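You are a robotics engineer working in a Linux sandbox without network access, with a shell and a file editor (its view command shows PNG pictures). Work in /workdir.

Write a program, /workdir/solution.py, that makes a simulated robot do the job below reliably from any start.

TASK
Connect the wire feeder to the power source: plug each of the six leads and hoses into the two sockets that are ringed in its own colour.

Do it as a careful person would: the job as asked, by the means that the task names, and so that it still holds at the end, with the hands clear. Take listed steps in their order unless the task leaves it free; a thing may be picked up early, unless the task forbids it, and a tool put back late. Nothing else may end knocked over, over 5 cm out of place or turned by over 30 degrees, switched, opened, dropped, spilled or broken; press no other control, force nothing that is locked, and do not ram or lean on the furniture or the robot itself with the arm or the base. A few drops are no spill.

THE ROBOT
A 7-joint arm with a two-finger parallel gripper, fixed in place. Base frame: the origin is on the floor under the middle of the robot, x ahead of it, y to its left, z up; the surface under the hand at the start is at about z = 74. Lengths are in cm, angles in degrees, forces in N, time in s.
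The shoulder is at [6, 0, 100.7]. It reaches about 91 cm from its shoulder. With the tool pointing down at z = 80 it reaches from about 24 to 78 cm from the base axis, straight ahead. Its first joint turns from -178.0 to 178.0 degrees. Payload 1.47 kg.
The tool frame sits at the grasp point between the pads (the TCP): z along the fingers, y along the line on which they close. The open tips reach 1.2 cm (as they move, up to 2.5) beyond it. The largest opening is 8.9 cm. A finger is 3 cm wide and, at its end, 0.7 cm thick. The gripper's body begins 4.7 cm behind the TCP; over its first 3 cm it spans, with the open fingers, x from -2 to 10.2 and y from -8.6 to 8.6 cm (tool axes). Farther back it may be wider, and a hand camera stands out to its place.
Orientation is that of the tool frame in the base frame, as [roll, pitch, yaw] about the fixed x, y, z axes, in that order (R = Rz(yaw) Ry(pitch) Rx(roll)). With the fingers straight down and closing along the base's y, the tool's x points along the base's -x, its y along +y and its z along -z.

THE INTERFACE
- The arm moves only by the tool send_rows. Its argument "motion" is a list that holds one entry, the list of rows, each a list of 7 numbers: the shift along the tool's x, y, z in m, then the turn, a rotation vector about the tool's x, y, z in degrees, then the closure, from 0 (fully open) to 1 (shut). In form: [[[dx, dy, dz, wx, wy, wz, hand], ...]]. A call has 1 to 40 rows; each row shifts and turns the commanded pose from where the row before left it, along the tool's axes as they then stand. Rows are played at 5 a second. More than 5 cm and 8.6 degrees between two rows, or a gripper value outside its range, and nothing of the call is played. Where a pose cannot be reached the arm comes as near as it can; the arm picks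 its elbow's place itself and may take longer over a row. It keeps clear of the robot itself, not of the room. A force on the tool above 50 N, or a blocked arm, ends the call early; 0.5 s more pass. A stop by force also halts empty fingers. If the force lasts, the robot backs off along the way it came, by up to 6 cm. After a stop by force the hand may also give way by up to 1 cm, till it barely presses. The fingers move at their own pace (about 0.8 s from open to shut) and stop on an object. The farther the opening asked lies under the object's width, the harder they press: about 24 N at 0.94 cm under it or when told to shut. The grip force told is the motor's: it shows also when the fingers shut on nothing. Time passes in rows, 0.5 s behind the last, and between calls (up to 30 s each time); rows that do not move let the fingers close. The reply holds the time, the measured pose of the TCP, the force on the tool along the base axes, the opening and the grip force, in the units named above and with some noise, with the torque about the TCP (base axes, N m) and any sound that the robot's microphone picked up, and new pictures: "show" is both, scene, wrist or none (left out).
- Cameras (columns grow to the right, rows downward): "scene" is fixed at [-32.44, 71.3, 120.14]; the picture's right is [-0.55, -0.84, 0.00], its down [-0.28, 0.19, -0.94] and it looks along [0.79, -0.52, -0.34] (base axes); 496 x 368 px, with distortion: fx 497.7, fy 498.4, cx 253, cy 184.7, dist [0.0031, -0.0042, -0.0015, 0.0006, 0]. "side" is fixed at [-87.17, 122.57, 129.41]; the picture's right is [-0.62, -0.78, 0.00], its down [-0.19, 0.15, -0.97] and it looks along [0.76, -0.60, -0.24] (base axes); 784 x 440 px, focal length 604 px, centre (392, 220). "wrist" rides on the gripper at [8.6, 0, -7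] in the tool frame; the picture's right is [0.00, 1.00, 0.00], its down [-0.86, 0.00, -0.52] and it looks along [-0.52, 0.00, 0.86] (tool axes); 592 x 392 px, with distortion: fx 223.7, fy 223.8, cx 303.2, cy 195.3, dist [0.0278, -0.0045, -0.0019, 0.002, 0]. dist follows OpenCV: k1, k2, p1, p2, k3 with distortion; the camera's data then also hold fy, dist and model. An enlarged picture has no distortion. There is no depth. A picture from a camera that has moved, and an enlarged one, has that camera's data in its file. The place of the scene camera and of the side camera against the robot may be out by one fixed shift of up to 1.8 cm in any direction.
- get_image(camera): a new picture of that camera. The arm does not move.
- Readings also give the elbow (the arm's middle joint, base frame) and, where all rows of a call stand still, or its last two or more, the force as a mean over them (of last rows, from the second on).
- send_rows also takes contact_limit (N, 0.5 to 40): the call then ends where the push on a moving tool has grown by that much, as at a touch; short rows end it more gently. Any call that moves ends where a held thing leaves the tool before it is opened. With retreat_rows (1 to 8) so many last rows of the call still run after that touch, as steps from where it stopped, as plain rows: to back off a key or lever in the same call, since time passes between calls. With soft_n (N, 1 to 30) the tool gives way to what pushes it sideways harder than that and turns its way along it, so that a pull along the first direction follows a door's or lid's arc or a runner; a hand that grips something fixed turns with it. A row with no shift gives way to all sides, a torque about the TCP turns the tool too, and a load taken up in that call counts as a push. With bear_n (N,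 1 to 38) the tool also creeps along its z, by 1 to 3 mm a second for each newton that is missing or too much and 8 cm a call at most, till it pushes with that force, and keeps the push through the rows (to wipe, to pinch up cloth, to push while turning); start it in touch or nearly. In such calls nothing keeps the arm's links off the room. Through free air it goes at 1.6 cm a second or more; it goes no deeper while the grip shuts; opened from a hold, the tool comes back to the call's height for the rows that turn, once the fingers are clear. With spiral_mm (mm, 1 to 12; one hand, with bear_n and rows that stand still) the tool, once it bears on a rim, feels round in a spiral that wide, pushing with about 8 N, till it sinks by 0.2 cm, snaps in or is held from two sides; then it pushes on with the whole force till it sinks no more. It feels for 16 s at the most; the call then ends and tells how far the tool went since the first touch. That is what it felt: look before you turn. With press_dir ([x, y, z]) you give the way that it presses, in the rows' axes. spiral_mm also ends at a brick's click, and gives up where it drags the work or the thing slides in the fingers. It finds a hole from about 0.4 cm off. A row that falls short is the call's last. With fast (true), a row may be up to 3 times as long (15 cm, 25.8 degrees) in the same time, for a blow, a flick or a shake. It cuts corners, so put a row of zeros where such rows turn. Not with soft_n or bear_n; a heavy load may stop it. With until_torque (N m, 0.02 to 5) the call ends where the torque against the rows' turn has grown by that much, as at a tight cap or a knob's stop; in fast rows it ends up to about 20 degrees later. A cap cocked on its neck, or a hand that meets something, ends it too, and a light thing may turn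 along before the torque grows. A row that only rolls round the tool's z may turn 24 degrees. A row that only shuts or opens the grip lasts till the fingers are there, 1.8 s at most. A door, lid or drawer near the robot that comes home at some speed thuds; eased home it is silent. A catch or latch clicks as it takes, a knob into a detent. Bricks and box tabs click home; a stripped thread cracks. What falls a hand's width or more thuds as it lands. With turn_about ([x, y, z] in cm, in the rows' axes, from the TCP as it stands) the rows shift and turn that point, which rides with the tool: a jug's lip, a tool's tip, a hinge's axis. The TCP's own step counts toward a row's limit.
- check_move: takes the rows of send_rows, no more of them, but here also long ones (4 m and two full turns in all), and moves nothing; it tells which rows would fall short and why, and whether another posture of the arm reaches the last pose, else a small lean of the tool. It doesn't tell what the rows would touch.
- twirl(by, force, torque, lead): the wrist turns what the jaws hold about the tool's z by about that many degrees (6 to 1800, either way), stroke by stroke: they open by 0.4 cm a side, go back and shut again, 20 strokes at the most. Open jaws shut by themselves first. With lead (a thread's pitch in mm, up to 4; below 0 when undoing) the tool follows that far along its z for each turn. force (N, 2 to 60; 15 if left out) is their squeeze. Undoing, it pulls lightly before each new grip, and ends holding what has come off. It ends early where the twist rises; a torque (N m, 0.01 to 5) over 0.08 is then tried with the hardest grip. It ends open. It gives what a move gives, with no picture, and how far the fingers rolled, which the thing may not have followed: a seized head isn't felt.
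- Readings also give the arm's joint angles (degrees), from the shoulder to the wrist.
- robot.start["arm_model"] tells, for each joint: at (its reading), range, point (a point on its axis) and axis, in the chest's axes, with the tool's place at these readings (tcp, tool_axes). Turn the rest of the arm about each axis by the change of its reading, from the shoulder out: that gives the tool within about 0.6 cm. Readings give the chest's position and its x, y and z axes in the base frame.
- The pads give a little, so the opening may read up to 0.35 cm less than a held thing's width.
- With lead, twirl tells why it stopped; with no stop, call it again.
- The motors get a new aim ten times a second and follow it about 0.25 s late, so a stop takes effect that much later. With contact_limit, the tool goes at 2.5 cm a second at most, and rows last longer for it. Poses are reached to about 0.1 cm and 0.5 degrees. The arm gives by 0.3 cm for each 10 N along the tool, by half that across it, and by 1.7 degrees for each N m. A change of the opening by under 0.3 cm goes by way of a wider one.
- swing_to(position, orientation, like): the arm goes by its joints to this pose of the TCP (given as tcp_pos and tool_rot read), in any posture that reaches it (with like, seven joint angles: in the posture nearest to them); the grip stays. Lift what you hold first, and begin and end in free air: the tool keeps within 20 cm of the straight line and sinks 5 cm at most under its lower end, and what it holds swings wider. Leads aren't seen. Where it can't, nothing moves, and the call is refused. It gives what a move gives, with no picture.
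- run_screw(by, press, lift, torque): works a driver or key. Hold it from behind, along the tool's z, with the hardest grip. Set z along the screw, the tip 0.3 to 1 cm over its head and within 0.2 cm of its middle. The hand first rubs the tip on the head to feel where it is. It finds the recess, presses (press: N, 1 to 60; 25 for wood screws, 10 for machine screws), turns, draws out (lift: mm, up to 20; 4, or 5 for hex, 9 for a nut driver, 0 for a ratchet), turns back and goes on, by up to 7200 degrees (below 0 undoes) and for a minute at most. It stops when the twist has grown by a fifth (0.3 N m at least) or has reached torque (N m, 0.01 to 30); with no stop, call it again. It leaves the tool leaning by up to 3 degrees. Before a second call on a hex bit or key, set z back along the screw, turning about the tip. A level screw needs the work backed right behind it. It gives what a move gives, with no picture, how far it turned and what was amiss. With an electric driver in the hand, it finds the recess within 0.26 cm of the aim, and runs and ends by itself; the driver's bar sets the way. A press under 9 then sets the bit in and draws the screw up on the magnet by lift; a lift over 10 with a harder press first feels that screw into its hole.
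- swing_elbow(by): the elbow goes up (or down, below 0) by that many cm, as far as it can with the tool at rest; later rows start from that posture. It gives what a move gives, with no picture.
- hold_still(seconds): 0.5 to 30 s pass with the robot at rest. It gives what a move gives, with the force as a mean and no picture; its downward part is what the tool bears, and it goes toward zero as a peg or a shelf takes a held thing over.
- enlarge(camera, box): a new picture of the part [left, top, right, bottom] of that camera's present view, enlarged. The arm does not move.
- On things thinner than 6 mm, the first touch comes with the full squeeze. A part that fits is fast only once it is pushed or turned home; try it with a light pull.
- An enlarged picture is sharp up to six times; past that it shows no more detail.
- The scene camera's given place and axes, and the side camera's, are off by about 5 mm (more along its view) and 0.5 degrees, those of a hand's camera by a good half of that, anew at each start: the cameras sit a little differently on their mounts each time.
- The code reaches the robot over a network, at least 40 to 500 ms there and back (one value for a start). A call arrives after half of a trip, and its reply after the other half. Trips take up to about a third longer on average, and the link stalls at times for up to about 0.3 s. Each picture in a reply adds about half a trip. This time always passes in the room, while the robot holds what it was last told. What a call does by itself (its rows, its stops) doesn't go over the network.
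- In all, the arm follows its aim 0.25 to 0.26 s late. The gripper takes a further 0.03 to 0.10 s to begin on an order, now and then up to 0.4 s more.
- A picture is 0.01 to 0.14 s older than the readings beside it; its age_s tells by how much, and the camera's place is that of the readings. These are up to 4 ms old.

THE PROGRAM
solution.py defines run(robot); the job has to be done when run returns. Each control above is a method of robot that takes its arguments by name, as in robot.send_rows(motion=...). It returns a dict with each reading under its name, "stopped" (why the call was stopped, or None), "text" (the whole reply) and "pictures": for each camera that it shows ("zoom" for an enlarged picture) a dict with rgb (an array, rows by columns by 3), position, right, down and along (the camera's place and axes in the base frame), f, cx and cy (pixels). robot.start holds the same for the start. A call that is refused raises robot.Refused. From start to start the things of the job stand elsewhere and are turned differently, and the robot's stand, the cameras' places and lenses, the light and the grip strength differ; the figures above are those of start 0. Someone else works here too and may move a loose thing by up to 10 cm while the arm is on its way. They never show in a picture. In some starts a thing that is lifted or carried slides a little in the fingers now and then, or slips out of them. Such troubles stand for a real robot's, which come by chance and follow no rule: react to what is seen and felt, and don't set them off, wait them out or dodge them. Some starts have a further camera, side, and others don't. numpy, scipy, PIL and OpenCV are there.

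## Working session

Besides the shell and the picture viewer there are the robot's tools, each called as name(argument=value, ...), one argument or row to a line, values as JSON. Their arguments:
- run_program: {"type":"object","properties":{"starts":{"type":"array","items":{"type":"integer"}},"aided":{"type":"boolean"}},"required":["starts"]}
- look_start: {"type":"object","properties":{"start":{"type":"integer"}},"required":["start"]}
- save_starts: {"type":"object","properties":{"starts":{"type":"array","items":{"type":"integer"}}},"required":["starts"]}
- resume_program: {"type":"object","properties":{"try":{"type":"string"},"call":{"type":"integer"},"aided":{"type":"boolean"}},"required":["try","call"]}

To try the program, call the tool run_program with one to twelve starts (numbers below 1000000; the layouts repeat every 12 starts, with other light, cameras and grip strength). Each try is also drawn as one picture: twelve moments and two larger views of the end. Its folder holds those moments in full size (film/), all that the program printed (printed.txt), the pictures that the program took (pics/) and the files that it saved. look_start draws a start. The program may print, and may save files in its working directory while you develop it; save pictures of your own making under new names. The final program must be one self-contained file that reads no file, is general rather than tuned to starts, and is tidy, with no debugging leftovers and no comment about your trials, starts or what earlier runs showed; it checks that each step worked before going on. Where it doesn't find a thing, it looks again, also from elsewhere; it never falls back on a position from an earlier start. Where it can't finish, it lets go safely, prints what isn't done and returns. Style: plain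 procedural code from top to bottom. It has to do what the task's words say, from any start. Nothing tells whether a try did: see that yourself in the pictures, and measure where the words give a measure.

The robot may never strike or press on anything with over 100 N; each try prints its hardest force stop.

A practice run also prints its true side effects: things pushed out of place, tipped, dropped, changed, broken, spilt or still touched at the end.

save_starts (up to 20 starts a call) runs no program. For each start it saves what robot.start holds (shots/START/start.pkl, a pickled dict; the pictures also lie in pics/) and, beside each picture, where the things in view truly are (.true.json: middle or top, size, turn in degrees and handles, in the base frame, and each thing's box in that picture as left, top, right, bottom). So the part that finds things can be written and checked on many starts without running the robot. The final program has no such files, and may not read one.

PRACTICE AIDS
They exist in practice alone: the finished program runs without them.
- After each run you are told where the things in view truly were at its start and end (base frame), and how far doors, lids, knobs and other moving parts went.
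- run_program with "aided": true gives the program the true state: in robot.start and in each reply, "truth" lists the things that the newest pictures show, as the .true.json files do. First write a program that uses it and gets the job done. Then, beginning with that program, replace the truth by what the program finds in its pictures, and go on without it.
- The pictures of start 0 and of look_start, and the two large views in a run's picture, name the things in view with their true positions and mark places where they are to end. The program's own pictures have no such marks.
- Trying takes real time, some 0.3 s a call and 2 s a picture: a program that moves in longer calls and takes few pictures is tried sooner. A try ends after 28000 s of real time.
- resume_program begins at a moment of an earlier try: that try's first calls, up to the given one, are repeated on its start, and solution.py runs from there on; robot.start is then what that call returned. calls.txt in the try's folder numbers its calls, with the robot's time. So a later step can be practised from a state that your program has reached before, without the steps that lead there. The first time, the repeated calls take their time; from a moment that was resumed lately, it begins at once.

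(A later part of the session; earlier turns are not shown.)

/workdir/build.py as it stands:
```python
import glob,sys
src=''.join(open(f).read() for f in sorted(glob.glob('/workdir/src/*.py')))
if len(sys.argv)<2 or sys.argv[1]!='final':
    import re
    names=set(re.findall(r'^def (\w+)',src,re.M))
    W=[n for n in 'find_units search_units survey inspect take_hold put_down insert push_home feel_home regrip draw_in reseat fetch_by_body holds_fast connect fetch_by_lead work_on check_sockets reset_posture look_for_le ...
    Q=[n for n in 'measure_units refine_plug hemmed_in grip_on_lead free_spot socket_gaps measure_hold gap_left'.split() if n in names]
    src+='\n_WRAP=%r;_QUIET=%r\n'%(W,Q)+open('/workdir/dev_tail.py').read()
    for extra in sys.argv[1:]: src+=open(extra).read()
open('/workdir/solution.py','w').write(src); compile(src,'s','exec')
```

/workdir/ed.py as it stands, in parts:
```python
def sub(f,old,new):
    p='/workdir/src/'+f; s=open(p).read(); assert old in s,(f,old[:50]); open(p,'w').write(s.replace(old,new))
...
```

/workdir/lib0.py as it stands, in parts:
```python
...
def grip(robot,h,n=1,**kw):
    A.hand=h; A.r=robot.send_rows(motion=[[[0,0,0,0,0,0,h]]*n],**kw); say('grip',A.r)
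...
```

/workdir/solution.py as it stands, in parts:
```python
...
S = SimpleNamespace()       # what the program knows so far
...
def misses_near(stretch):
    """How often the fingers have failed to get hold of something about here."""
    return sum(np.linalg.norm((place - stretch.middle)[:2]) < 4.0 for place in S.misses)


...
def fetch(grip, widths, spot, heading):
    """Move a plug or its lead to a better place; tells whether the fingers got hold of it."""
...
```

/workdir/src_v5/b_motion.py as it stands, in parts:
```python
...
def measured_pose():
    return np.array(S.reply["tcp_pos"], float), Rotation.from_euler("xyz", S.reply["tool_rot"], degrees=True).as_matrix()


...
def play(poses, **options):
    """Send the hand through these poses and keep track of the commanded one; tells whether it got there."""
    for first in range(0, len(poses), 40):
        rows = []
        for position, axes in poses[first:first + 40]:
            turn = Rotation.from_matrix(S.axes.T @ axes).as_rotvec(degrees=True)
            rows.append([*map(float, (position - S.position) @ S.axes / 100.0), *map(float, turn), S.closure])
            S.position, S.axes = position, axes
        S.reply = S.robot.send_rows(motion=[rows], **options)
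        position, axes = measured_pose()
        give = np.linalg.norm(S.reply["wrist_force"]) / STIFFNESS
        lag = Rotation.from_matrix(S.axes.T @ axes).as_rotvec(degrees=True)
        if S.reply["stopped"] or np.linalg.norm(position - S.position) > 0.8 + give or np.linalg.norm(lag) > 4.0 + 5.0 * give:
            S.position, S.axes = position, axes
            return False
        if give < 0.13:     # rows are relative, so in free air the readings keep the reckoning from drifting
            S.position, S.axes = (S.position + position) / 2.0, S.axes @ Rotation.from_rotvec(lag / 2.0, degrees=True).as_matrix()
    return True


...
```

```bash
cd /workdir && cat src/f_survey.py
```

```text
# ---------------------------------------------------------------- getting about and looking round

def room_for_hand(position, axes, opening=3.0):
    return room_from_units(position + np.vstack(hand_parts(opening)) @ axes.T, seated_plugs=True).min()


def cleared(position, angles):
    """The nearest position toward the robot where the hand, turned this way, has room and is within reach."""
    for _ in range(25):
        if room_for_hand(position, hand_axes(*angles)) < 1.5:
            position = position - level(S.bench.heading)
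        elif not in_reach(position, hand_axes(*angles)):
            position = position - level(azimuth(position))
        else:
            break
    return position


def way_to(position, angles, step):
    """Poses that lead to this one and keep off the units."""
    here = hand_angles(S.axes)
    wanted = min(1.5, room_for_hand(S.position, S.axes) - 0.2, room_for_hand(position, hand_axes(*angles)) - 0.2)
    turns = wrap(here[0] - azimuth(S.position)), wrap(angles[0] - azimuth(position))
    for detour in (0.0, 3.0, 6.0, 10.0, 15.0):
        away = -detour * level(S.bench.heading)
        stops = [(S.position + away, here), (position + away, angles), (position, angles)]
        if turns[0] * turns[1] < 0.0 and min(np.abs(turns)) > 30.0 and max(np.abs(turns)) < 150.0:
            halfway = (S.position + position) / 2.0 + away
            stops.insert(1, (halfway, (azimuth(halfway), 10.0, 0.0)))
        poses = poses_through(stops if detour else stops[1:-1], step)
        if min(room_for_hand(*pose) for pose in poses) > wanted:
            break
    return poses + poses[-1:]


def shake_free():
    """Give way to a lead that has caught on the empty hand, and draw the spread fingers up out of it."""
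    closure, angles = S.closure, (hand_angles(S.axes)[0], 0.0, 0.0)
    low = S.position + 12.0 * unit_vector(np.array(S.reply["wrist_force"]))
    low[2] = max(low[2], S.table + CARRY_HEIGHT + 2.0)
    carry(way_to(cleared(low, angles), angles, 4.0))
    set_opening(5.0)
    carry(way_to(cleared(S.position + 14.0 * UP, angles), angles, 4.0))
    S.closure = closure


def travel(position, angles, step=4.0):
    """Go to a pose in free air; tells whether the hand got there."""
    for last in (False, True):
        if carry(way_to(position, angles, step)):
            return True
        if last or S.closure == 1.0:
            return False
        if S.reply["stopped"]:
            S.wary = True
            shake_free()
        elif not reset_posture():
            return False


def arm_is_wound():
    """Whether the shoulder or the wrist has drifted so far from the plain posture that a joint may meet its end."""
    joints = S.reply["joint angles"]
    return abs(joints[0] - azimuth(S.position)) > 80.0 or abs(joints[4]) > 110.0 or joints[5] < -10.0


def reset_posture():
    """Bring the arm to its plain posture in the open, in front of the units."""
    side = azimuth(S.position)
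    position = SHOULDER * [1.0, 1.0, 0.0] + 34.0 * level(side) + (S.table + 30.0) * UP
    if not carry(poses_through([(position, hand_angles(S.axes))])) and S.reply["stopped"]:
        return False
    return room_for_hand(S.position, S.axes) > 8.0 and (swing(position, (side, 0.0, 0.0))
                                                        or swing(position + 8.0 * level(side) + 12.0 * UP, (side, 45.0, 0.0)))


def go_above(point, heading, height, tilt=25.0):
    """Put the camera this high above a point, or as near to that as the units allow."""
    angles = (azimuth(point) + np.clip(wrap(heading - azimuth(point)), -140.0, 140.0), tilt, 0.0)
    position = cleared(point + height * UP - hand_axes(*angles) @ CAMERA, angles)
    for _ in range(2):
        if arm_is_wound():
            reset_posture()
        if travel(position, angles) and not arm_is_wound():
            break


def rough_rows():
    """Rows of sockets in the pictures of the start; the hand's camera is the better judge of their distance."""
    rows = []
    for camera, picture in S.reply["pictures"].items():
        for row in find_rows(as_view(picture, measured_pose())):
            row.score *= 1.0 if camera == "wrist" else 0.9
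            rows.append(row)
    return rows


def take_units(units):
    """Work with these units from now on."""
    S.units = units
    if len(units) == 2:
        S.bench = SimpleNamespace(middle=(units[0].middle + units[1].middle) / 2.0, heading=heading_of(units[0].middle - units[1].middle) - 90.0)
    elif units:
        S.bench = units[0]


def search_units(rough):
    """Look in front of the roughly placed units, then beside them, then all round, till both rows are plainly seen."""
    rows = []
    take_units(rough)
    side = -np.sign(S.reply["joint angles"][6])
    places = [(on_unit(unit, -21.0, 0.0, 0.0), unit.heading + 90.0 * side) for unit in rough[::int(side)]]
    places += [(on_unit(unit, -21.0, 22.0 * way, 0.0), unit.heading + 90.0 * way) for unit in rough for way in (1.0, -1.0)]
    places += [(np.array([*SHOULDER[:2], S.table + SOCKET_HEIGHT]) + 35.0 * level(way), way + 90.0) for way in (90.0, 55.0, 20.0, -15.0, -50.0)]
    for point, heading in places:
        go_above(point, heading, 32.0, tilt=31.0)
        rows += find_rows(look())
        found = best_rows(rows)
        if len(found) == 2 and min(unit.score for unit in found) > 0.87:
            break
        take_units(best_rows(found + [unit for unit in rough if all(np.linalg.norm(unit.middle - row.middle) > 31.0 for row in found)]))
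    take_units(found)
    return len(found) == 2


def bench_views(depth=-16.0):
    """Wide views from above, from end to end of the bench, beginning at the end that the hand faces."""
    side = np.sign(wrap(hand_angles(S.axes)[0] - S.bench.heading))
    views = []
    for along in (27.0 * side, 2.0 * side, -2.0 * side, -27.0 * side):
        go_above(on_unit(S.bench, depth, along, 0.0), S.bench.heading + 90.0 * np.sign(along), 29.0, tilt=31.0)
        views.append(look())
    return views


def panel_view(unit):
    """A view of a unit's rings from close by, with the hand rolled toward them."""
    side = 1.0 if unit is S.units[0] else -1.0
    angles = (unit.heading + 90.0 * side, 25.0, -40.0 * side)
    travel(cleared(on_unit(unit, -12.0, -3.0 * side, 7.0), angles), angles)
    return look()


def find_units(rough):
    """Find and measure both units and note the plugs round them; tells whether that worked."""
    for depth in (-16.0, -20.0, -13.0):
        if search_units(rough):
            first, second = S.units[::int(np.sign(wrap(hand_angles(S.axes)[0] - S.bench.heading)))]
            views = [panel_view(first), *bench_views(depth), panel_view(second)]
            if measure_units(views):
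                S.table = S.units[0].middle[2] - SOCKET_HEIGHT
                take_units(S.units)
                worst = 1.0
                for unit in S.units:
                    fits = np.sort([ring_colours(view, unit) for view in views], axis=0)[-2:].mean(axis=0)
                    slots, colours = optimize.linear_sum_assignment(-fits)
                    unit.colours, worst = [COLOURS[index] for index in colours], min(worst, fits[slots, colours].min())
                if worst > 0.5:
                    for view in views[1:-1]:
                        note_plugs(view)
                    return True
        rough, S.mount = S.units, np.zeros(6)
    return False


def open_sockets(colour):
    return [unit for unit in S.units if colour not in unit.filled]


def setbacks_of(plug, way=None):
    """How often a go at this plug, in this way or in any, has left it lying about where it lies now."""
    return sum(colour == plug.colour and way in (None, used) and np.linalg.norm(place - plug.middle) < 3.0 for colour, place, used in S.setbacks)


def still_there(view, plug):
    """A noted plug's score after a view: the same if out of sight, less if something lies there, none if the place is bare."""
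    ends = plug.middle + np.array([[-3.5], [0.0], [3.5]]) * plug.axis
    if (sample(view.maps["seen"], project(view, ends)).min() < 0.5 or hidden_by_units(view, ends).any()
            or np.linalg.norm((plug.middle - view.place)[:2]) > 0.75 * (view.place[2] - plug.middle[2])):
        return plug.score
    body = plug.middle + np.linspace(-1.4, 1.4, 8)[:, None, None] * plug.axis + np.array([[-0.6], [0.0], [0.6]]) * np.cross(UP, plug.axis)
    covered = sample(np.max([view.maps[colour] for colour in COLOURS], axis=0), project(view, body)).mean() > 0.65
    return plug.score - 0.25 if covered else 0.0


def note_plugs(view):
    """Bring the list of loose plugs up to date with a wide view."""
    colours = [colour for colour in COLOURS if open_sockets(colour)]
    found, kept = find_plugs(loose_things(view), colours, view.place, 34.0), S.plugs
    for plug in found:
        plug.score -= 0.15 * setbacks_of(plug, inspect) + 0.05 * setbacks_of(plug)
    for plug in kept:
        plug.score = still_there(view, plug)
    S.plugs = []
    for plug in sorted(kept + found, key=lambda plug: -plug.score - 0.3 * (plug.score > 0.65 and any(plug is new for new in found))):
        rivals = [other for other in S.plugs if other.colour == plug.colour]
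        apart = all(np.linalg.norm((other.middle - plug.middle)[:2]) > (3.0 if other.colour == plug.colour else 1.3) for other in S.plugs)
        if plug.colour == "black":      # a shadow or a boot beside another plug's pin looks much like a black plug
            apart &= all(np.linalg.norm((other.middle - plug.middle + 2.6 * (other.axis - plug.axis))[:2]) > 0.9 for other in S.plugs)
        if plug.score > 0.4 and apart and len(rivals) < len(open_sockets(plug.colour)) and np.linalg.norm(plug.middle - SHOULDER) < 95.0:
            S.plugs.append(plug)


def forget(plug):
    S.plugs = [other for other in S.plugs if other is not plug]


def survey(depth):
    views = bench_views(depth)
    for view in views:
        note_plugs(view)
    return views


def lies_free(view, plug):
    """Whether there is bare bench for wide open fingers on both sides of a plug."""
    along, across = np.meshgrid(np.linspace(-2.0, 1.0, 16), np.linspace(BODY_RADIUS + 0.2, 2.2, 8))
    sides = plug.middle - 0.4 * UP + along[..., None] * plug.axis + np.array([across, -across])[..., None] * np.cross(UP, plug.axis)
    return sample(view.maps["wood"], project(view, sides)).mean(axis=(1, 2)).min() > 0.95


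def inspect(plug):
    """Find a noted plug again and measure it from two sides; gives it with a wide view of its surroundings, or None."""
    aside = level(heading_of(plug.axis) + 90.0)
    aside *= np.sign((on_unit(S.bench, -18.0, 0.0, 0.0) - plug.middle) @ level(S.bench.heading) * (aside @ level(S.bench.heading)) + 1e-6)
    go_above(plug.middle + 8.0 * aside - 4.0 * plug.axis, heading_of(plug.axis), 27.0)
    wide = look()
    note_plugs(wide)
    near = [other for other in S.plugs if other.colour == plug.colour and np.linalg.norm(other.middle - plug.middle) < 14.0]
    plug = min(near, key=lambda other: np.linalg.norm(other.middle - plug.middle), default=plug)
    forget(plug)
    go_above(plug.middle, heading_of(plug.axis), 20.0, tilt=GRIP_TILT)
    close = loose_things(look(at=plug.middle + 6.5 * np.array([level(heading_of(plug.axis) + turn) for turn in (0.0, 90.0, 180.0, 270.0)])))
    found = [other for other in find_plugs(close, [plug.colour], plug.middle, 9.0)
             if other.score > 0.4 or np.linalg.norm(other.middle - plug.middle + 2.0 * (other.axis - plug.axis)) < 1.2]
    if not found:
        return None
    seen = max(found, key=lambda other: other.score)
    views = [wide, close] if np.linalg.norm(seen.middle - plug.middle) < 2.5 else [close]
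    plug = refine_plug(views, seen)
    if plug.score < 0.25:
        return None
    plug.score, plug.lies_free = max(seen.score, 0.5), lies_free(close, plug)
    S.plugs.append(plug)
    return plug, wide
```

```bash
cd /workdir && cat src/g_handling.py
```

```text
# ---------------------------------------------------------------- taking hold

def tips_below(tilt):
    """How far the fingers' lowest corner lies under the TCP."""
    return TIP_REACH * np.cos(np.radians(tilt)) + FINGER_HALF_WIDTH * np.sin(np.radians(abs(tilt)))


def plan_grip(plug, tilt, roll, opening, turned=False):
    """The hand's pose to grip a plug's body, as deep as the floor lets the fingers go."""
    angles = (heading_of(plug.axis) + 180.0 * turned, tilt, roll)
    axes, floor = hand_axes(*angles), floor_under(plug.middle[None])[0]
    lift = axes @ [np.sin(np.radians(tilt)), 0.0, -np.cos(np.radians(tilt))]
    position = plug.middle - GRIP_BEHIND * tilt / GRIP_TILT * level(angles[0]) + (tips_below(tilt) - GRIP_DEPTH) * lift
    outer = opening / 2.0 + FINGER_THICKNESS
    corners = position + np.array([(x, y, TIP_REACH) for x in (-FINGER_HALF_WIDTH, FINGER_HALF_WIDTH) for y in (-outer, outer)]) @ axes.T
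    rise = max(0.0, floor + 0.05 - corners[:, 2].min()) / lift[2]
    return SimpleNamespace(position=position + rise * lift, angles=angles, lift=lift, opening=opening, depth=GRIP_DEPTH - rise)


def grip_has_room(grip):
    axes = hand_axes(*grip.angles)
    return (abs(wrap(grip.angles[0] - azimuth(grip.position))) < 150.0 and in_reach(grip.position + 2.0 * grip.lift, axes)
            and min(room_for_hand(grip.position + rise * grip.lift, axes, grip.opening) for rise in (0.3, 2.0, 4.0)) > 0.2)


def hemmed_in(plug):
    """Whether another plug lies where a finger would come down."""
    for other in S.plugs:
        offsets = other.middle - plug.middle + np.linspace(-1.8, 1.8, 7)[:, None] * other.axis
        if other is not plug and np.any((np.abs(offsets @ plug.axis + 0.4) < 1.6) & (np.abs(offsets @ np.cross(UP, plug.axis)) < 2.35)):
            return True
    return False


def grip_to_insert(plug, opening):
    """A full grip with which the plug can go straight to its socket; None if there is no room for one."""
    for tilt, roll in itertools.product((GRIP_TILT, 30.0), (0.0, 5.0, -5.0)):
        grip = plan_grip(plug, tilt, roll, opening)
        if grip_has_room(grip):
            return grip
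    return None


def upright_grip(thing, opening, most_roll):
    """A nearly upright grip on a plug or a stretch of lead, either way round and rolled as little as can be."""
    ways = sorted((False, True), key=lambda turned: abs(wrap(heading_of(thing.axis) + 180.0 * turned - azimuth(thing.middle))) > 125.0)
    for roll, side, tilt, turned in itertools.product(np.linspace(0.0, most_roll, 6), (1.0, -1.0), (0.0, 10.0, 20.0, 30.0, 40.0), ways):
        grip = plan_grip(thing, tilt, side * roll, opening, turned)
        if grip_has_room(grip):
            return grip
    return None


def misses_near(stretch):
    """How often the fingers have failed to get hold of something about here."""
    return sum(np.linalg.norm((place - stretch.middle)[:2]) < 4.0 for place in S.misses)


def grip_on_lead(view, colour, near, within):
    """A grip on the lead of this colour where it lies free, close to a point; None if there is no room for one."""
    stretches = [stretch for stretch in find_lead(view, colour) if np.linalg.norm(stretch.middle - near) < within
                 and all(np.linalg.norm(stretch.middle - plug.middle) > 3.6 for plug in S.plugs if plug.colour == colour)]
    for stretch in sorted(stretches, key=lambda stretch: np.linalg.norm(stretch.middle - near) / 10.0 + misses_near(stretch) - stretch.score):
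        grip = upright_grip(stretch, LEAD_GRIP, 15.0)
        if grip is not None:
            return grip
    return None


def take_hold(grip, widths):
    """Go down, shut the fingers and check that they hold a thing of the right width; if not, let go again."""
    S.closure = closure_for(grip.opening)
    if not travel(grip.position + 3.0 * grip.lift, grip.angles):
        return False
    S.wary = True
    move((grip.position, grip.angles), step=0.4, contact_limit=6.0)
    if grip.depth - (measured_pose()[0] - grip.position) @ grip.lift > -0.15:
        set_opening(0.0)
        if widths[0] < S.reply["width"] < widths[1]:
            return True
    let_go(grip.lift, grip.opening + 0.3)
    return False


def rise(way):
    """Go up to the carrying height, setting out along this way."""
    angles, first = hand_angles(S.axes), S.position + 2.5 * way
    second = first + max(0.0, S.table + CARRY_HEIGHT + 2.0 - first[2]) * UP
    return carry(poses_through([(first, angles), (cleared(second, angles), angles)], step=1.8))


def let_go(way=UP, opening=2.9):
    set_opening(opening)
    rise(way)


def holding(least=1.4):
    return S.reply["width"] > least


def free_spot(view, colour, near, heading, toward=None):
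    """The nearest place to a point, if asked toward another, where a plug would lie on bare bench with room for the hand."""
    scale = 2
    points, maps = plan_of(view, near, 20.0, 0.4, scale)
    x, y = np.meshgrid(*[np.arange(-5 * scale, 5 * scale + 1) / scale] * 2)
    along, across = np.abs(x * level(heading)[0] + y * level(heading)[1]), np.abs(y * level(heading)[0] - x * level(heading)[1])
    zone = (along <= 3.5) * ((across <= 2.5) + 1.5 * (across <= 1.0))
    free = cv2.filter2D(np.minimum(maps["wood"] + maps[colour], 1.0), -1, zone / zone.sum(), borderType=cv2.BORDER_CONSTANT)
    radius = np.linalg.norm((points - SHOULDER)[..., :2], axis=-1)
    cost = (100.0 * (1.0 - free) + np.linalg.norm((points - near)[..., :2], axis=-1) + 30.0 * (points[..., 2] > S.table + 1.0)
            + 10.0 * np.maximum(0.0, 8.5 - room_from_units(points, seated_plugs=True)) + 4.0 * np.maximum(0.0, np.abs(radius - 48.0) - 21.0))
    cost += 3.0 * np.maximum(0.0, -19.0 - in_unit(S.bench, points)[0])
    if toward is not None:
        cost += 3.0 * np.maximum(0.0, 4.0 - (points - near) @ level(heading_of(toward - near)))
    for place in (place for name, place, _ in S.setbacks if name == colour):
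        cost += 2.0 * np.maximum(0.0, 5.0 - np.linalg.norm(points - place, axis=-1))
    for other in S.plugs:
        if other.colour != colour:
            cost += 3.0 * np.maximum(0.0, 6.0 - np.linalg.norm(points - other.middle, axis=-1))
            if np.linalg.norm(other.middle - near) < 4.0:
                cost += 20.0 * ((points - near) @ (other.middle - near) > 0.0)
    for unit in S.units:
        if colour in unit.filled:
            cost += 5.0 * np.maximum(0.0, np.linalg.norm(points - socket_of(unit, colour), axis=-1) - SLACK_SPAN)
    return points[np.unravel_index(np.argmin(cost), cost.shape)] * [1.0, 1.0, 0.0] + S.table * UP


def put_down(spot, heading, tilt):
    """Lay what the fingers hold on the bench at a spot, and let go."""
    angles = (heading, tilt, 0.0)
    if travel(cleared(spot + max(7.0, S.position[2] - spot[2]) * UP, angles), angles, step=2.5):
        travel(cleared(spot + (tips_below(tilt) + 2.5) * UP, angles), angles, step=2.0)
    if holding(0.15):
        shift((floor_under(S.position[None])[0] + tips_below(tilt) + 0.1 - S.position[2]) * UP, step=0.4, contact_limit=4.0)
    let_go()


def fetch(grip, widths, spot, heading):
    """Move a plug or its lead to a better place; tells whether the fingers got hold of it."""
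    if not take_hold(grip, widths):
        S.misses.append(grip.position)
        return False
    carry(poses_through([(S.position + 4.0 * grip.lift, grip.angles)], step=1.0))
    if not holding(0.15):
        let_go()
        return False
    put_down(spot, heading, min(grip.angles[1], 30.0))
    return True


# ---------------------------------------------------------------- plugging in

def along_plug(lean):
    """The way that a held plug points, in the tool frame."""
    return np.array([np.cos(np.radians(lean)), 0.0, np.sin(np.radians(lean))])


def measure_hold(hold):
    """Look at how the plug sits between the fingers; tells whether it can go into a socket like that."""
    position, axes = measured_pose()
    view = look(at=position + (hold.middle + np.array([[-3.0], [4.9]]) * along_plug(hold.lean)) @ axes.T)
    fits = [fit_held_plug(view, hold.colour, hold.middle, hold.lean + change, spin)
            for change, spin in itertools.product((-12.0, -6.0, 0.0, 6.0, 12.0, 20.0, 28.0, 36.0), (0.0, np.pi / 8.0))]
    doubt = (-12.0, 0.0, 4.5, 36.0), (0.07, 0.0, 0.11, 0.13)     # how much better a fit must be for each change of the lean
    hold.middle, hold.lean, share = max(fits, key=lambda fit: fit[2] - np.interp(fit[1] - hold.lean, *doubt))
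    ahead_of_fingers = (hold.middle - [FINGER_HALF_WIDTH, 0.0, TIP_REACH]) @ along_plug(hold.lean) + BODY_HALF_LENGTH
    return share > 0.22 and LEAST_TILT - 3.0 < hold.lean < 42.0 and ahead_of_fingers > -0.4 and hold.middle[2] < TIP_REACH + 0.75


def pose_at_socket(unit, hold, gap):
    """The hand's pose that puts the held plug in line with its socket, its body this far off the panel."""
    angles = (unit.heading, max(hold.lean, LEAST_TILT), 0.0)
    front = hold.middle + BODY_HALF_LENGTH * along_plug(hold.lean)
    return socket_of(unit, hold.colour) - PIN_PLAY * UP - gap * level(unit.heading) - hand_axes(*angles) @ front, angles


def gap_left(unit, hold):
    return float((pose_at_socket(unit, hold, 0.0)[0] - measured_pose()[0]) @ level(unit.heading))


def push_home(unit, hold):
    """Push the held plug into its socket; tells whether it snapped in."""
    move(pose_at_socket(unit, hold, -0.3 - PUSH / STIFFNESS), step=0.25, contact_limit=PUSH)
    return "snap" in S.reply["text"]


def feel_home(unit, hold):
    """Touch the socket's rim, feel round for the hole and push; tells whether the plug snapped in."""
    move(pose_at_socket(unit, hold, PIN_LENGTH[hold.colour] - 0.6), step=0.2, contact_limit=3.0)
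    stand(5, bear_n=13.0, spiral_mm=6.0, press_dir=[float(part) for part in level(unit.heading) @ S.axes])
    S.position, S.axes = measured_pose()
    snapped = "snap" in S.reply["text"]
    if snapped or gap_left(unit, hold) < PIN_LENGTH[hold.colour] - 0.3:
        shift(2.6 * level(unit.heading), step=0.25, contact_limit=PUSH - 13.0 if snapped else PUSH)
    return snapped or "snap" in S.reply["text"]


def grip_at_socket(unit, colour, gap):
    """The full grip on a plug that stands this far out of its socket."""
    plug = seated_plug(unit, colour, gap)
    return plug, plan_grip(plug, GRIP_TILT, 0.0, 3.0)


def regrip(unit, hold):
    """Take a fresh, full grip on a plug that has entered but sticks."""
    plug, grip = grip_at_socket(unit, hold.colour, max(gap_left(unit, hold), 0.0) + 0.3)
    set_opening(grip.opening)
    play(poses_through([(grip.position, grip.angles)] * 2, step=0.5))
    set_opening(0.0)
    return hold_on(plug)


def holds_fast(unit):
    """Pull lightly on the plug, in small steps; tells whether it stayed in."""
    inward = level(unit.heading)
    for _ in range(6):
        pull = float(np.array(S.reply["wrist_force"]) @ inward)
        if pull > 4.5:
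            shift(pull / STIFFNESS * inward)
            return True
        play([(S.position - (min(7.0 - pull, 25.0) / STIFFNESS - 0.05) * inward, S.axes)] * 3)
    return False


def release(unit):
    let_go(unit_vector(UP - 0.45 * level(unit.heading)))
    S.wary = bool(S.reply["stopped"])


def insert(unit, hold):
    """Bring the held plug to its socket, push it home, try it and let go; tells whether it sits."""
    pin = PIN_LENGTH[hold.colour]
    position, angles = pose_at_socket(unit, hold, pin + 2.5)
    travel(position + (CARRY_HEIGHT - SOCKET_HEIGHT) * UP, angles, step=2.5)
    if not (holding() and travel(position, angles, step=1.3)):
        return False
    for seat, last in ((push_home, False), (feel_home, False), (feel_home, True)):
        if not (holding() and measure_hold(hold)):
            return False
        poses = poses_through([pose_at_socket(unit, hold, pin + 0.6)], step=1.0)
        play(poses + poses[-1:])
        snapped = seat(unit, hold)
        entered = snapped or gap_left(unit, hold) < pin - 0.6
        if entered and not snapped and holding():
            hold = regrip(unit, hold)
            snapped = holding() and push_home(unit, hold)
        if (snapped or entered and last) and holding() and holds_fast(unit):
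            release(unit)
            return True
        move(pose_at_socket(unit, hold, pin + 2.5), step=0.5)
    return False


def hold_on(plug):
    """How a plug that has just been gripped sits in the hand."""
    position, axes = measured_pose()
    along = plug.axis @ axes
    return SimpleNamespace(colour=plug.colour, middle=(plug.middle - position) @ axes * [1.0, 0.0, 1.0],
                           lean=float(np.degrees(np.arctan2(along[2], along[0]))))


def reseat(unit, colour, gap):
    """Grip a plug in its socket and push it home, easing it back once if it sticks; tells whether a plug was there."""
    plug, grip = grip_at_socket(unit, colour, gap)
    if not take_hold(grip, (1.5, 2.2)):
        return False
    hold = hold_on(plug)
    if not push_home(unit, hold) and holding():
        move(pose_at_socket(unit, hold, PIN_LENGTH[colour] - 0.4), step=0.3)
        push_home(unit, hold)
    there = holding()
    release(unit)
    return there
```

```bash
cd /workdir && cat src/h_job.py; cat dev_tail.py; cat s.sh c.sh
```

```text
# ---------------------------------------------------------------- the job

def other_end(plug):
    return next((other for other in S.plugs if other.colour == plug.colour and other is not plug), None)


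def unit_for(plug):
    """The unit that this end of a lead goes to, chosen so that the lead gets no curl."""
    units, other = open_sockets(plug.colour), other_end(plug)
    if len(units) == 1 or other is None:
        return min(units, key=lambda unit: np.linalg.norm(socket_of(unit, plug.colour) - plug.middle))
    this, that, chord = (wrap(heading_of(way) - S.bench.heading) for way in (plug.axis, other.axis, other.middle - plug.middle))
    bend = wrap(chord - this - 180.0) + wrap(that - chord) - that + this
    return units[0] if bend > 0.0 else units[1]


def nearer_the_edge(plug, other):
    """Whether this end of a lead lies well out toward the bench's edge, where a move of the other end could push it over."""
    return in_unit(S.bench, plug.middle)[0] < min(-23.0, in_unit(S.bench, other.middle)[0] - 7.0)


def cost_of(plug, cramped):
    """The lowest goes first: cramped plugs, those that seated leads would cover, and those whose lead covers or drags no other."""
    unit, partner = unit_for(plug), other_end(plug)
    cost = 0.03 * np.linalg.norm(plug.middle - S.position) + 12.0 * setbacks_of(plug) ** 2 + 20.0 * (plug.score < 0.55)
    if any(other is plug for other in cramped):
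        return cost + room_from_units(plug.middle[None])[0] - 20.0
    leading = partner if partner is not None and nearer_the_edge(plug, partner) else plug
    cost += room_from_units(leading.middle[None])[0] + 12.0 * ramp(abs(in_unit(S.bench, plug.middle)[1]), 30.0, 38.0)
    for other in S.plugs:
        if other is not plug:
            depth, left, _ = in_unit(unit, other.middle)
            toward_middle = (left - socket_left(unit, plug.colour)) * (-1.0 if unit is S.units[0] else 1.0)
            cost += 14.0 * (depth > -17.0 and -5.0 < toward_middle < 13.0) + 60.0 * (depth > -13.0 and -4.5 < toward_middle < 8.0)
            cost += 150.0 * (depth > -9.0 and abs(toward_middle) < 9.0 and any(other is stuck for stuck in cramped))
    if partner is not None:
        cost += 0.5 * max(0.0, np.linalg.norm(socket_of(unit, plug.colour) - partner.middle) - SLACK_SPAN) + 40.0 * nearer_the_edge(partner, plug)
    elif len(open_sockets(plug.colour)) == 2:       # its other end may be hanging off the bench
        cost -= 10.0
    return cost


def connect(plug, wide):
    """Take a plug to its socket; if it won't go in, lay it down again."""
    grip, unit = None if hemmed_in(plug) else grip_to_insert(plug, WIDE_GRIP if plug.lies_free else NARROW_GRIP), unit_for(plug)
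    if grip is None:
        return "no room"
    if not take_hold(grip, (1.6, 2.05)):
        return "missed"
    hold, heading = hold_on(plug), heading_of(plug.axis)
    rise(grip.lift)
    if holding() and insert(unit, hold):
        unit.filled.add(plug.colour)
        forget(plug)
        return "plugged in"
    if holding(0.15):
        rise(UP)
        spot = free_spot(wide, plug.colour, plug.middle, heading)
        put_down(spot, heading, float(np.clip(hold.lean, 10.0, 30.0)))
    else:
        spot = S.position * [1.0, 1.0, 0.0] + S.table * UP
        let_go()
    plug.middle = spot + BODY_RADIUS * UP
    return "put back"


def fetch_by_body(plug, wide):
    """Lay a plug down where it has room, pointing a way that the hand can take it from."""
    grip = None if hemmed_in(plug) and not setbacks_of(plug) else upright_grip(plug, NARROW_GRIP, 32.0)
    if grip is None:
        return "no room"
    turn = wrap(heading_of(plug.axis) - azimuth(plug.middle))
    change = np.clip(turn, -115.0, 115.0) - turn
    spot = free_spot(wide, plug.colour, plug.middle, heading_of(plug.axis) + change)
    if not fetch(grip, (1.4, 2.9), spot, grip.angles[0] + change):
        return "missed"
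    plug.middle, plug.axis = spot + BODY_RADIUS * UP, level(heading_of(plug.axis) + change)
    return "moved"


def fetch_by_lead(plug, wide):
    """Draw a plug that cannot be gripped into the open by its lead."""
    behind = plug.middle - 4.6 * plug.axis
    go_above(behind - 3.0 * plug.axis, heading_of(plug.axis), 21.0, tilt=GRIP_TILT)
    grip = grip_on_lead(loose_things(look()), plug.colour, behind, 14.0 + 5.0 * max(0, setbacks_of(plug) - 1))
    if grip is None:
        return "no room"
    spot = free_spot(wide, plug.colour, plug.middle, heading_of(plug.axis), toward=grip.position)
    if not fetch(grip, (0.15, 1.3), spot + (grip.position - plug.middle) * [1.0, 1.0, 0.0], grip.angles[0]):
        return "missed"
    plug.middle = spot + BODY_RADIUS * UP
    return "moved"


def work_on(noted):
    """One go at a plug: plug it in, or else move it to a better place; the way least tried here comes first."""
    found = inspect(noted)
    if found is None:
        S.setbacks.append((noted.colour, noted.middle, inspect))
        return
    plug, wide = found
    place = plug.middle
    for way in sorted((connect, fetch_by_body, fetch_by_lead), key=lambda way: setbacks_of(plug, way)):
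        outcome = way(plug, wide)
        if outcome != "no room":
            break
    if outcome == "plugged in":
        S.searches[plug.colour] = 0
    else:
        S.setbacks.append((plug.colour, place, insert if outcome == "put back" else way))


def workable_plugs():
    """The loose plugs, but for those that have defied every way of gripping them where they lie."""
    return [plug for plug in S.plugs if open_sockets(plug.colour) and setbacks_of(plug) < 6]


def missing_colours():
    """The colours with more empty sockets than workable plugs."""
    return {colour for colour in COLOURS if len(open_sockets(colour)) > sum(plug.colour == colour for plug in workable_plugs())}


def draw_in(colour, views):
    """Draw the far part of a lead toward its other end, for a plug that hangs over the bench's edge or lies hidden."""
    ends = ([on_unit(unit, -11.0, socket_left(unit, colour), -SOCKET_HEIGHT) for unit in S.units if colour in unit.filled]
            + [plug.middle for plug in workable_plugs() if plug.colour == colour] + [S.bench.middle])
    end = on_unit(S.bench, -11.0, in_unit(S.bench, ends[0])[1], -SOCKET_HEIGHT)
    missed = [place for name, place, way in S.setbacks if name == colour and way is draw_in]
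    stretches = sorted((stretch for view in views for stretch in find_lead(view, colour) if np.linalg.norm(stretch.middle - end) > 6.0),
                       key=lambda stretch: 8.0 * sum(np.linalg.norm(stretch.middle - place) < 5.0 for place in missed) - np.linalg.norm(stretch.middle - end))
    far = next((stretch for stretch in stretches if upright_grip(stretch, LEAD_GRIP, 15.0) is not None), None)
    if far is None:
        return
    heading = min(heading_of(far.axis), heading_of(-far.axis), key=lambda way: abs(wrap(way - azimuth(far.middle))))
    go_above(far.middle, heading, 21.0, tilt=GRIP_TILT)
    grip = grip_on_lead(loose_things(look()), colour, far.middle, 14.0)
    left = in_unit(S.bench, far.middle)[1]
    spot = on_unit(S.bench, -11.0, left + np.clip(in_unit(S.bench, end)[1] - left, -13.0, 13.0), -SOCKET_HEIGHT)
    if grip is None or not fetch(grip, (0.15, 1.3), spot, grip.angles[0]):
        S.setbacks.append((colour, far.middle, draw_in))


def socket_gaps(unit):
    """For each colour, how far the plug in this unit's socket stands off the panel; None for an empty socket."""
    gaps = {}
    for colours in (unit.colours[3:], unit.colours[:3]):
        middle = np.mean([seated_plug(unit, colour, 1.0).middle for colour in colours], axis=0)
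        go_above(middle, unit.heading, 19.0, tilt=GRIP_TILT)
        view = look(at=middle + 8.0 * np.array([level(unit.heading + 90.0), level(unit.heading - 90.0)]))
        gaps.update({colour: seat_gap(view, unit, colour) for colour in colours})
    return gaps


def check_sockets():
    """Look at every socket, feel for the plug where the picture is not as expected, and push home those that stand proud."""
    for unit in S.units:
        felt = set()
        for last in (False, False, True):
            gaps = socket_gaps(unit)
            unit.proud = {colour for colour in unit.filled if (gaps[colour] or 0.0) > SEATED_GAP}
            unexpected = {colour for colour in COLOURS if (gaps[colour] is None) == (colour in unit.filled)} - felt
            if last or not unexpected | unit.proud:
                break
            for colour in sorted(unexpected | unit.proud):
                if reseat(unit, colour, gaps[colour] or 0.0):
                    unit.filled.add(colour)
                elif colour in unexpected:
                    unit.filled.discard(colour)
            felt |= unexpected


def look_for_missing(colours, depth):
    """Look round for the missing plugs; failing that in the sockets, and then along their leads."""
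    views = survey(depth)
    for colour in colours & missing_colours():
        S.searches[colour] += 1
        if S.searches[colour] == 2 and any(name == colour and way is insert for name, _, way in S.setbacks):
            check_sockets()
        elif S.searches[colour] >= 3:
            draw_in(colour, views)


def connect_all():
    """Work on the loose plugs one by one; look round when one is missing, and for longer once nothing else is left to do."""
    S.searches = dict.fromkeys(COLOURS, 0)
    depths = itertools.cycle((-20.0, -12.0, -16.0))
    while len(S.setbacks) < MOST_SETBACKS:
        plugs = workable_plugs()
        missing = {colour for colour in missing_colours()
                   if S.searches[colour] < (MOST_SEARCHES if not plugs else 2 if len(open_sockets(colour)) == 2 else MOST_SEARCHES - 2)}
        if missing:
            look_for_missing(missing, next(depths))
        elif plugs:
            cramped = [plug for plug in plugs if room_from_units(plug.middle[None])[0] < 9.0 and grip_to_insert(plug, WIDE_GRIP) is None]
            work_on(min(plugs, key=lambda plug: cost_of(plug, cramped)))
        else:
            break


def run(robot):
    S.robot, S.reply, S.closure, S.wary = robot, robot.start, closure_for(1.0), False
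    S.position, S.axes = measured_pose()
    S.mount, S.gains, S.table = np.zeros(6), np.ones(3, np.float32), 74.0
    S.units, S.plugs, S.setbacks, S.misses = [], [], [], []
    S.bench = SimpleNamespace(heading=azimuth(S.position))
    if not find_units(best_rows(rough_rows())):
        print("Not done: the two rows of sockets were not found, so no lead is plugged in.")
        return

    for _ in range(3):
        connect_all()
        check_sockets()
        if all(len(unit.filled - unit.proud) == len(COLOURS) for unit in S.units):
            break

    go_above(on_unit(S.bench, -14.0, 0.0, 0.0), S.bench.heading, 28.0, tilt=5.0)
    for unit, name in zip(S.units, ("left", "right")):
        for colour in COLOURS:
            if colour not in unit.filled - unit.proud:
                print(f"Not done: the {colour} lead is not fully plugged into the {name} unit.")


# ======== dev instrumentation
import pickle as _pk, time as _t, traceback as _tb
_OUT=open('out.txt','w'); _LOG=[]; _N=[0]; _D=[0]; _TRUTH=[None]
def _f(x):
    if isinstance(x,np.ndarray): return str(np.round(x,2).tolist()).replace(' ','') if x.size<10 else 'arr'
    if isinstance(x,(float,np.floating)): return '%.2f'%x
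    if isinstance(x,SimpleNamespace):
        if hasattr(x,'rgb'): return 'view%s'%getattr(x,'n','')
        if hasattr(x,'axis'): return '<%s %s h%.0f p%.0f s%.2f>'%(x.colour,_f(x.middle),heading_of(x.axis),np.degrees(np.arcsin(x.axis[2])),getattr(x,'score',0))
        if hasattr(x,'filled'): return '<unit %s h%.1f s%.2f>'%(_f(x.middle),x.heading,x.score)
        return '<'+' '.join(k+'='+_f(v) for k,v in vars(x).items() if k!='lift')+'>'
    if isinstance(x,(list,tuple)): return '('+' '.join(map(_f,x))+')'
    if isinstance(x,dict): return ' '.join(k[:3]+':'+_f(v) for k,v in x.items())
    return str(x)
def _say(*a): _OUT.write(' '*_D[0]+' '.join(x if isinstance(x,str) else _f(x) for x in a)+'\n'); _OUT.flush()
def _wrap(name,args=True):
    f=globals()[name]
    def g(*a,**k):
        _say('>',name,*(a if args else ())); _D[0]+=1
        try: r=f(*a,**k)
        finally: _D[0]-=1
        if r is not None: _say('<',name,r)
        return r
    g.nm=name; globals()[name]=g
def _quiet(name):
    f=globals()[name]
    def g(*a,**k):
        r=f(*a,**k); _say('=',name,r); return r
    g.nm=name; globals()[name]=g
for _n in _WRAP: _wrap(_n)
for _n in _QUIET: _quiet(_n)
class _Robot:
    def __init__(s,r): s._r=r; s.start=r.start; s.Refused=r.Refused
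    def __getattr__(s,n):
        def g(**k):
            r=getattr(s._r,n)(**k); _N[0]+=1
            if r.get('truth'): _TRUTH[0]=r['truth']
            if 'tcp_pos' in r:
                extra=[l for l in r['text'].split('\n') if 'heard' in l or 'short' in l or 'spiral' in l or 'sank' in l]
                _say('.c%d'%_N[0],'t%.0f'%r['clock'],n[:5],str(len(k['motion'][0])) if 'motion' in k else '',','.join(x[:7] for x in k if x!='motion'),np.array(r['tcp_pos']),np.round(hand_angles(Rotation.from_euler('xyz',r['tool_rot'],degrees=True).as_matrix())),'F',np.array(r['wrist_force']),'w',r['width'],'J',np.round(r['joint angles']).astype(int),('STOP '+str(r['stopped'])) if r['stopped'] else '',*extra)
            return r
        return g
_look=look
def look(at=None):
    v=_look(at); v.n=len(_LOG)
    state=dict(units=[dict(vars(u),filled=set(u.filled)) for u in S.units],mount=S.mount.copy(),table=S.table,bench=dict(vars(S.bench)),plugs=[dict(vars(p)) for p in S.plugs],setbacks=[(c,p,None) for c,p,_ in S.setbacks],closure=S.closure,position=S.position,axes=S.axes)
    _LOG.append(dict(view={k:(x if k!='rgb' else cv2.imencode('.png',x)[1]) for k,x in vars(v).items() if k!='maps'},truth=_TRUTH[0],call=_N[0],state=state))
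    _say('VIEW',str(v.n),'call',str(_N[0])); return v
_mh=measure_hold
def measure_hold(h):
    r=_mh(h); _say('hold',h); return r
_note=note_plugs
def note_plugs(v):
    _note(v); _say('plugs',*['%s[%.0f,%.0f]%.2f'%(p.colour[:3],*p.middle[:2],p.score) for p in S.plugs])
_run=run
def run(robot):
    t0=_t.time()
    try: _run(_Robot(robot))
    except Exception: _say(_tb.format_exc()); print(_tb.format_exc()[-600:])
    _pk.dump(_LOG,open('log.pkl','wb')); print('real %.0f s, clock %.0f, setbacks %s'%(_t.time()-t0,S.reply['clock'],[c[:3]+':'+getattr(w,'nm',w.__name__) for c,_,w in S.setbacks]))
#!/bin/bash
# summary of a run: one line per work_on
awk '{sub(/^ +/,"")} /> work_on/{printf "\n%d %s %s %s:",NR,$3,$4,$7; next}
/^VIEW/{v=$2}
/> take_hold <pos/{match($0,/angles=\([^)]*\)/); split(substr($0,RSTART+8,RLENGTH-9),a," "); printf " v%s t%d r%d",v,a[2],a[3]}
/^< (connect|fetch_by_body|fetch_by_lead) /{printf " %s=%s%s",$2,$3,$4}
/< push_home False/{printf " PUSHFAIL"} /< feel_home/{printf " feel=%s",$3} /> regrip/{printf " REGRIP"} /measure_hold False/{printf " BADHOLD(v%s)",v}
/holds_fast False/{printf " LOOSE"} /> reset_post/{printf " RESET"} /> survey/{printf "\n%d SURVEY v%s",NR,v} /> draw_in/{printf "\n%d DRAW %s",NR,$3} /> reseat/{printf " RESEAT"}
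/= socket_gaps/{$1="";$2=""; printf "\n  gaps v%s%s",v,$0} /passed its limit|blocked/{printf " FORCESTOP@%d",NR} /left the tool|thud|pop|crack/{printf " SOUND@%d",NR} /Traceback|Error/{printf "\n%s",$0} END{print ""}' runs/$1/out.txt | sed 's/<//g; s/>:/:/; s/connect=pluggedin/OK/' | awk '/:( v[0-9]+ t20 r0) OK$/{printf "%s ",substr($2,1,3); next} {print ""; printf "%s ",$0} END{print ""}' | grep -v '^ *$'
#!/bin/bash
sed -n "$2" runs/$1/out.txt | sed 's/  */ /g; s/J \[[^]]*\]//; s/stopped in row//; s/the force on the tool changed.*got//; s/<unit[^>]*>//; s/send_ //' | cut -c1-${3:-150}
```

```bash
cd /workdir && cp -r src src_v6 && python3 - <<'E'
from ed import *
sub('b_motion.py','''        S.reply = S.robot.send_rows(motion=[rows], **options)
        position, axes = measured_pose()
''','''        try:
            S.reply = S.robot.send_rows(motion=[rows], **options)
        except S.robot.Refused:
            S.position, S.axes = measured_pose()
            return False
        position, axes = measured_pose()
''')
sub('h_job.py','''    missed = [place for name, place, way in S.setbacks if name == colour and way is draw_in]
''','')
sub('h_job.py','''key=lambda stretch: 8.0 * sum(np.linalg.norm(stretch.middle - place) < 5.0 for place in missed) - np.linalg''','''key=lambda stretch: 8.0 * misses_near(stretch) - np.linalg''')
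sub('h_job.py','''    if grip is None or not fetch(grip, (0.15, 1.3), spot, grip.angles[0]):
        S.setbacks.append((colour, far.middle, draw_in))
''','''    if grip is None or not fetch(grip, (0.15, 1.3), spot, grip.angles[0]):
        S.misses.append(far.middle)
''')
E
python3 build.py && grep -n "draw_in\|misses" solution.py
```

```text
1012:def misses_near(stretch):
1014:    return sum(np.linalg.norm((place - stretch.middle)[:2]) < 4.0 for place in S.misses)
1021:    for stretch in sorted(stretches, key=lambda stretch: np.linalg.norm(stretch.middle - near) / 10.0 + misses_near(stretch) - stretch.score):
1099:        S.misses.append(grip.position)
1356:def draw_in(colour, views):
1362:                       key=lambda stretch: 8.0 * misses_near(stretch) - np.linalg.norm(stretch.middle - end))
1372:        S.misses.append(far.middle)
1412:            draw_in(colour, views)
1436:    S.units, S.plugs, S.setbacks, S.misses = [], [], [], []
1454:_WRAP=['find_units', 'search_units', 'survey', 'inspect', 'take_hold', 'put_down', 'insert', 'push_home', 'feel_home', 'regrip', 'draw_in', 'reseat', 'fetch_by_body', 'holds_fast', 'connect', 'fetch_by_lead', 'work_on', 'check_sockets', 'reset_posture'];_QUIET=['measure_units', 'refine_plug', 'hemmed_in', 'grip_on_lead', 'free_spot', 'socket_gaps', 'measure_hold', 'gap_left']
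```

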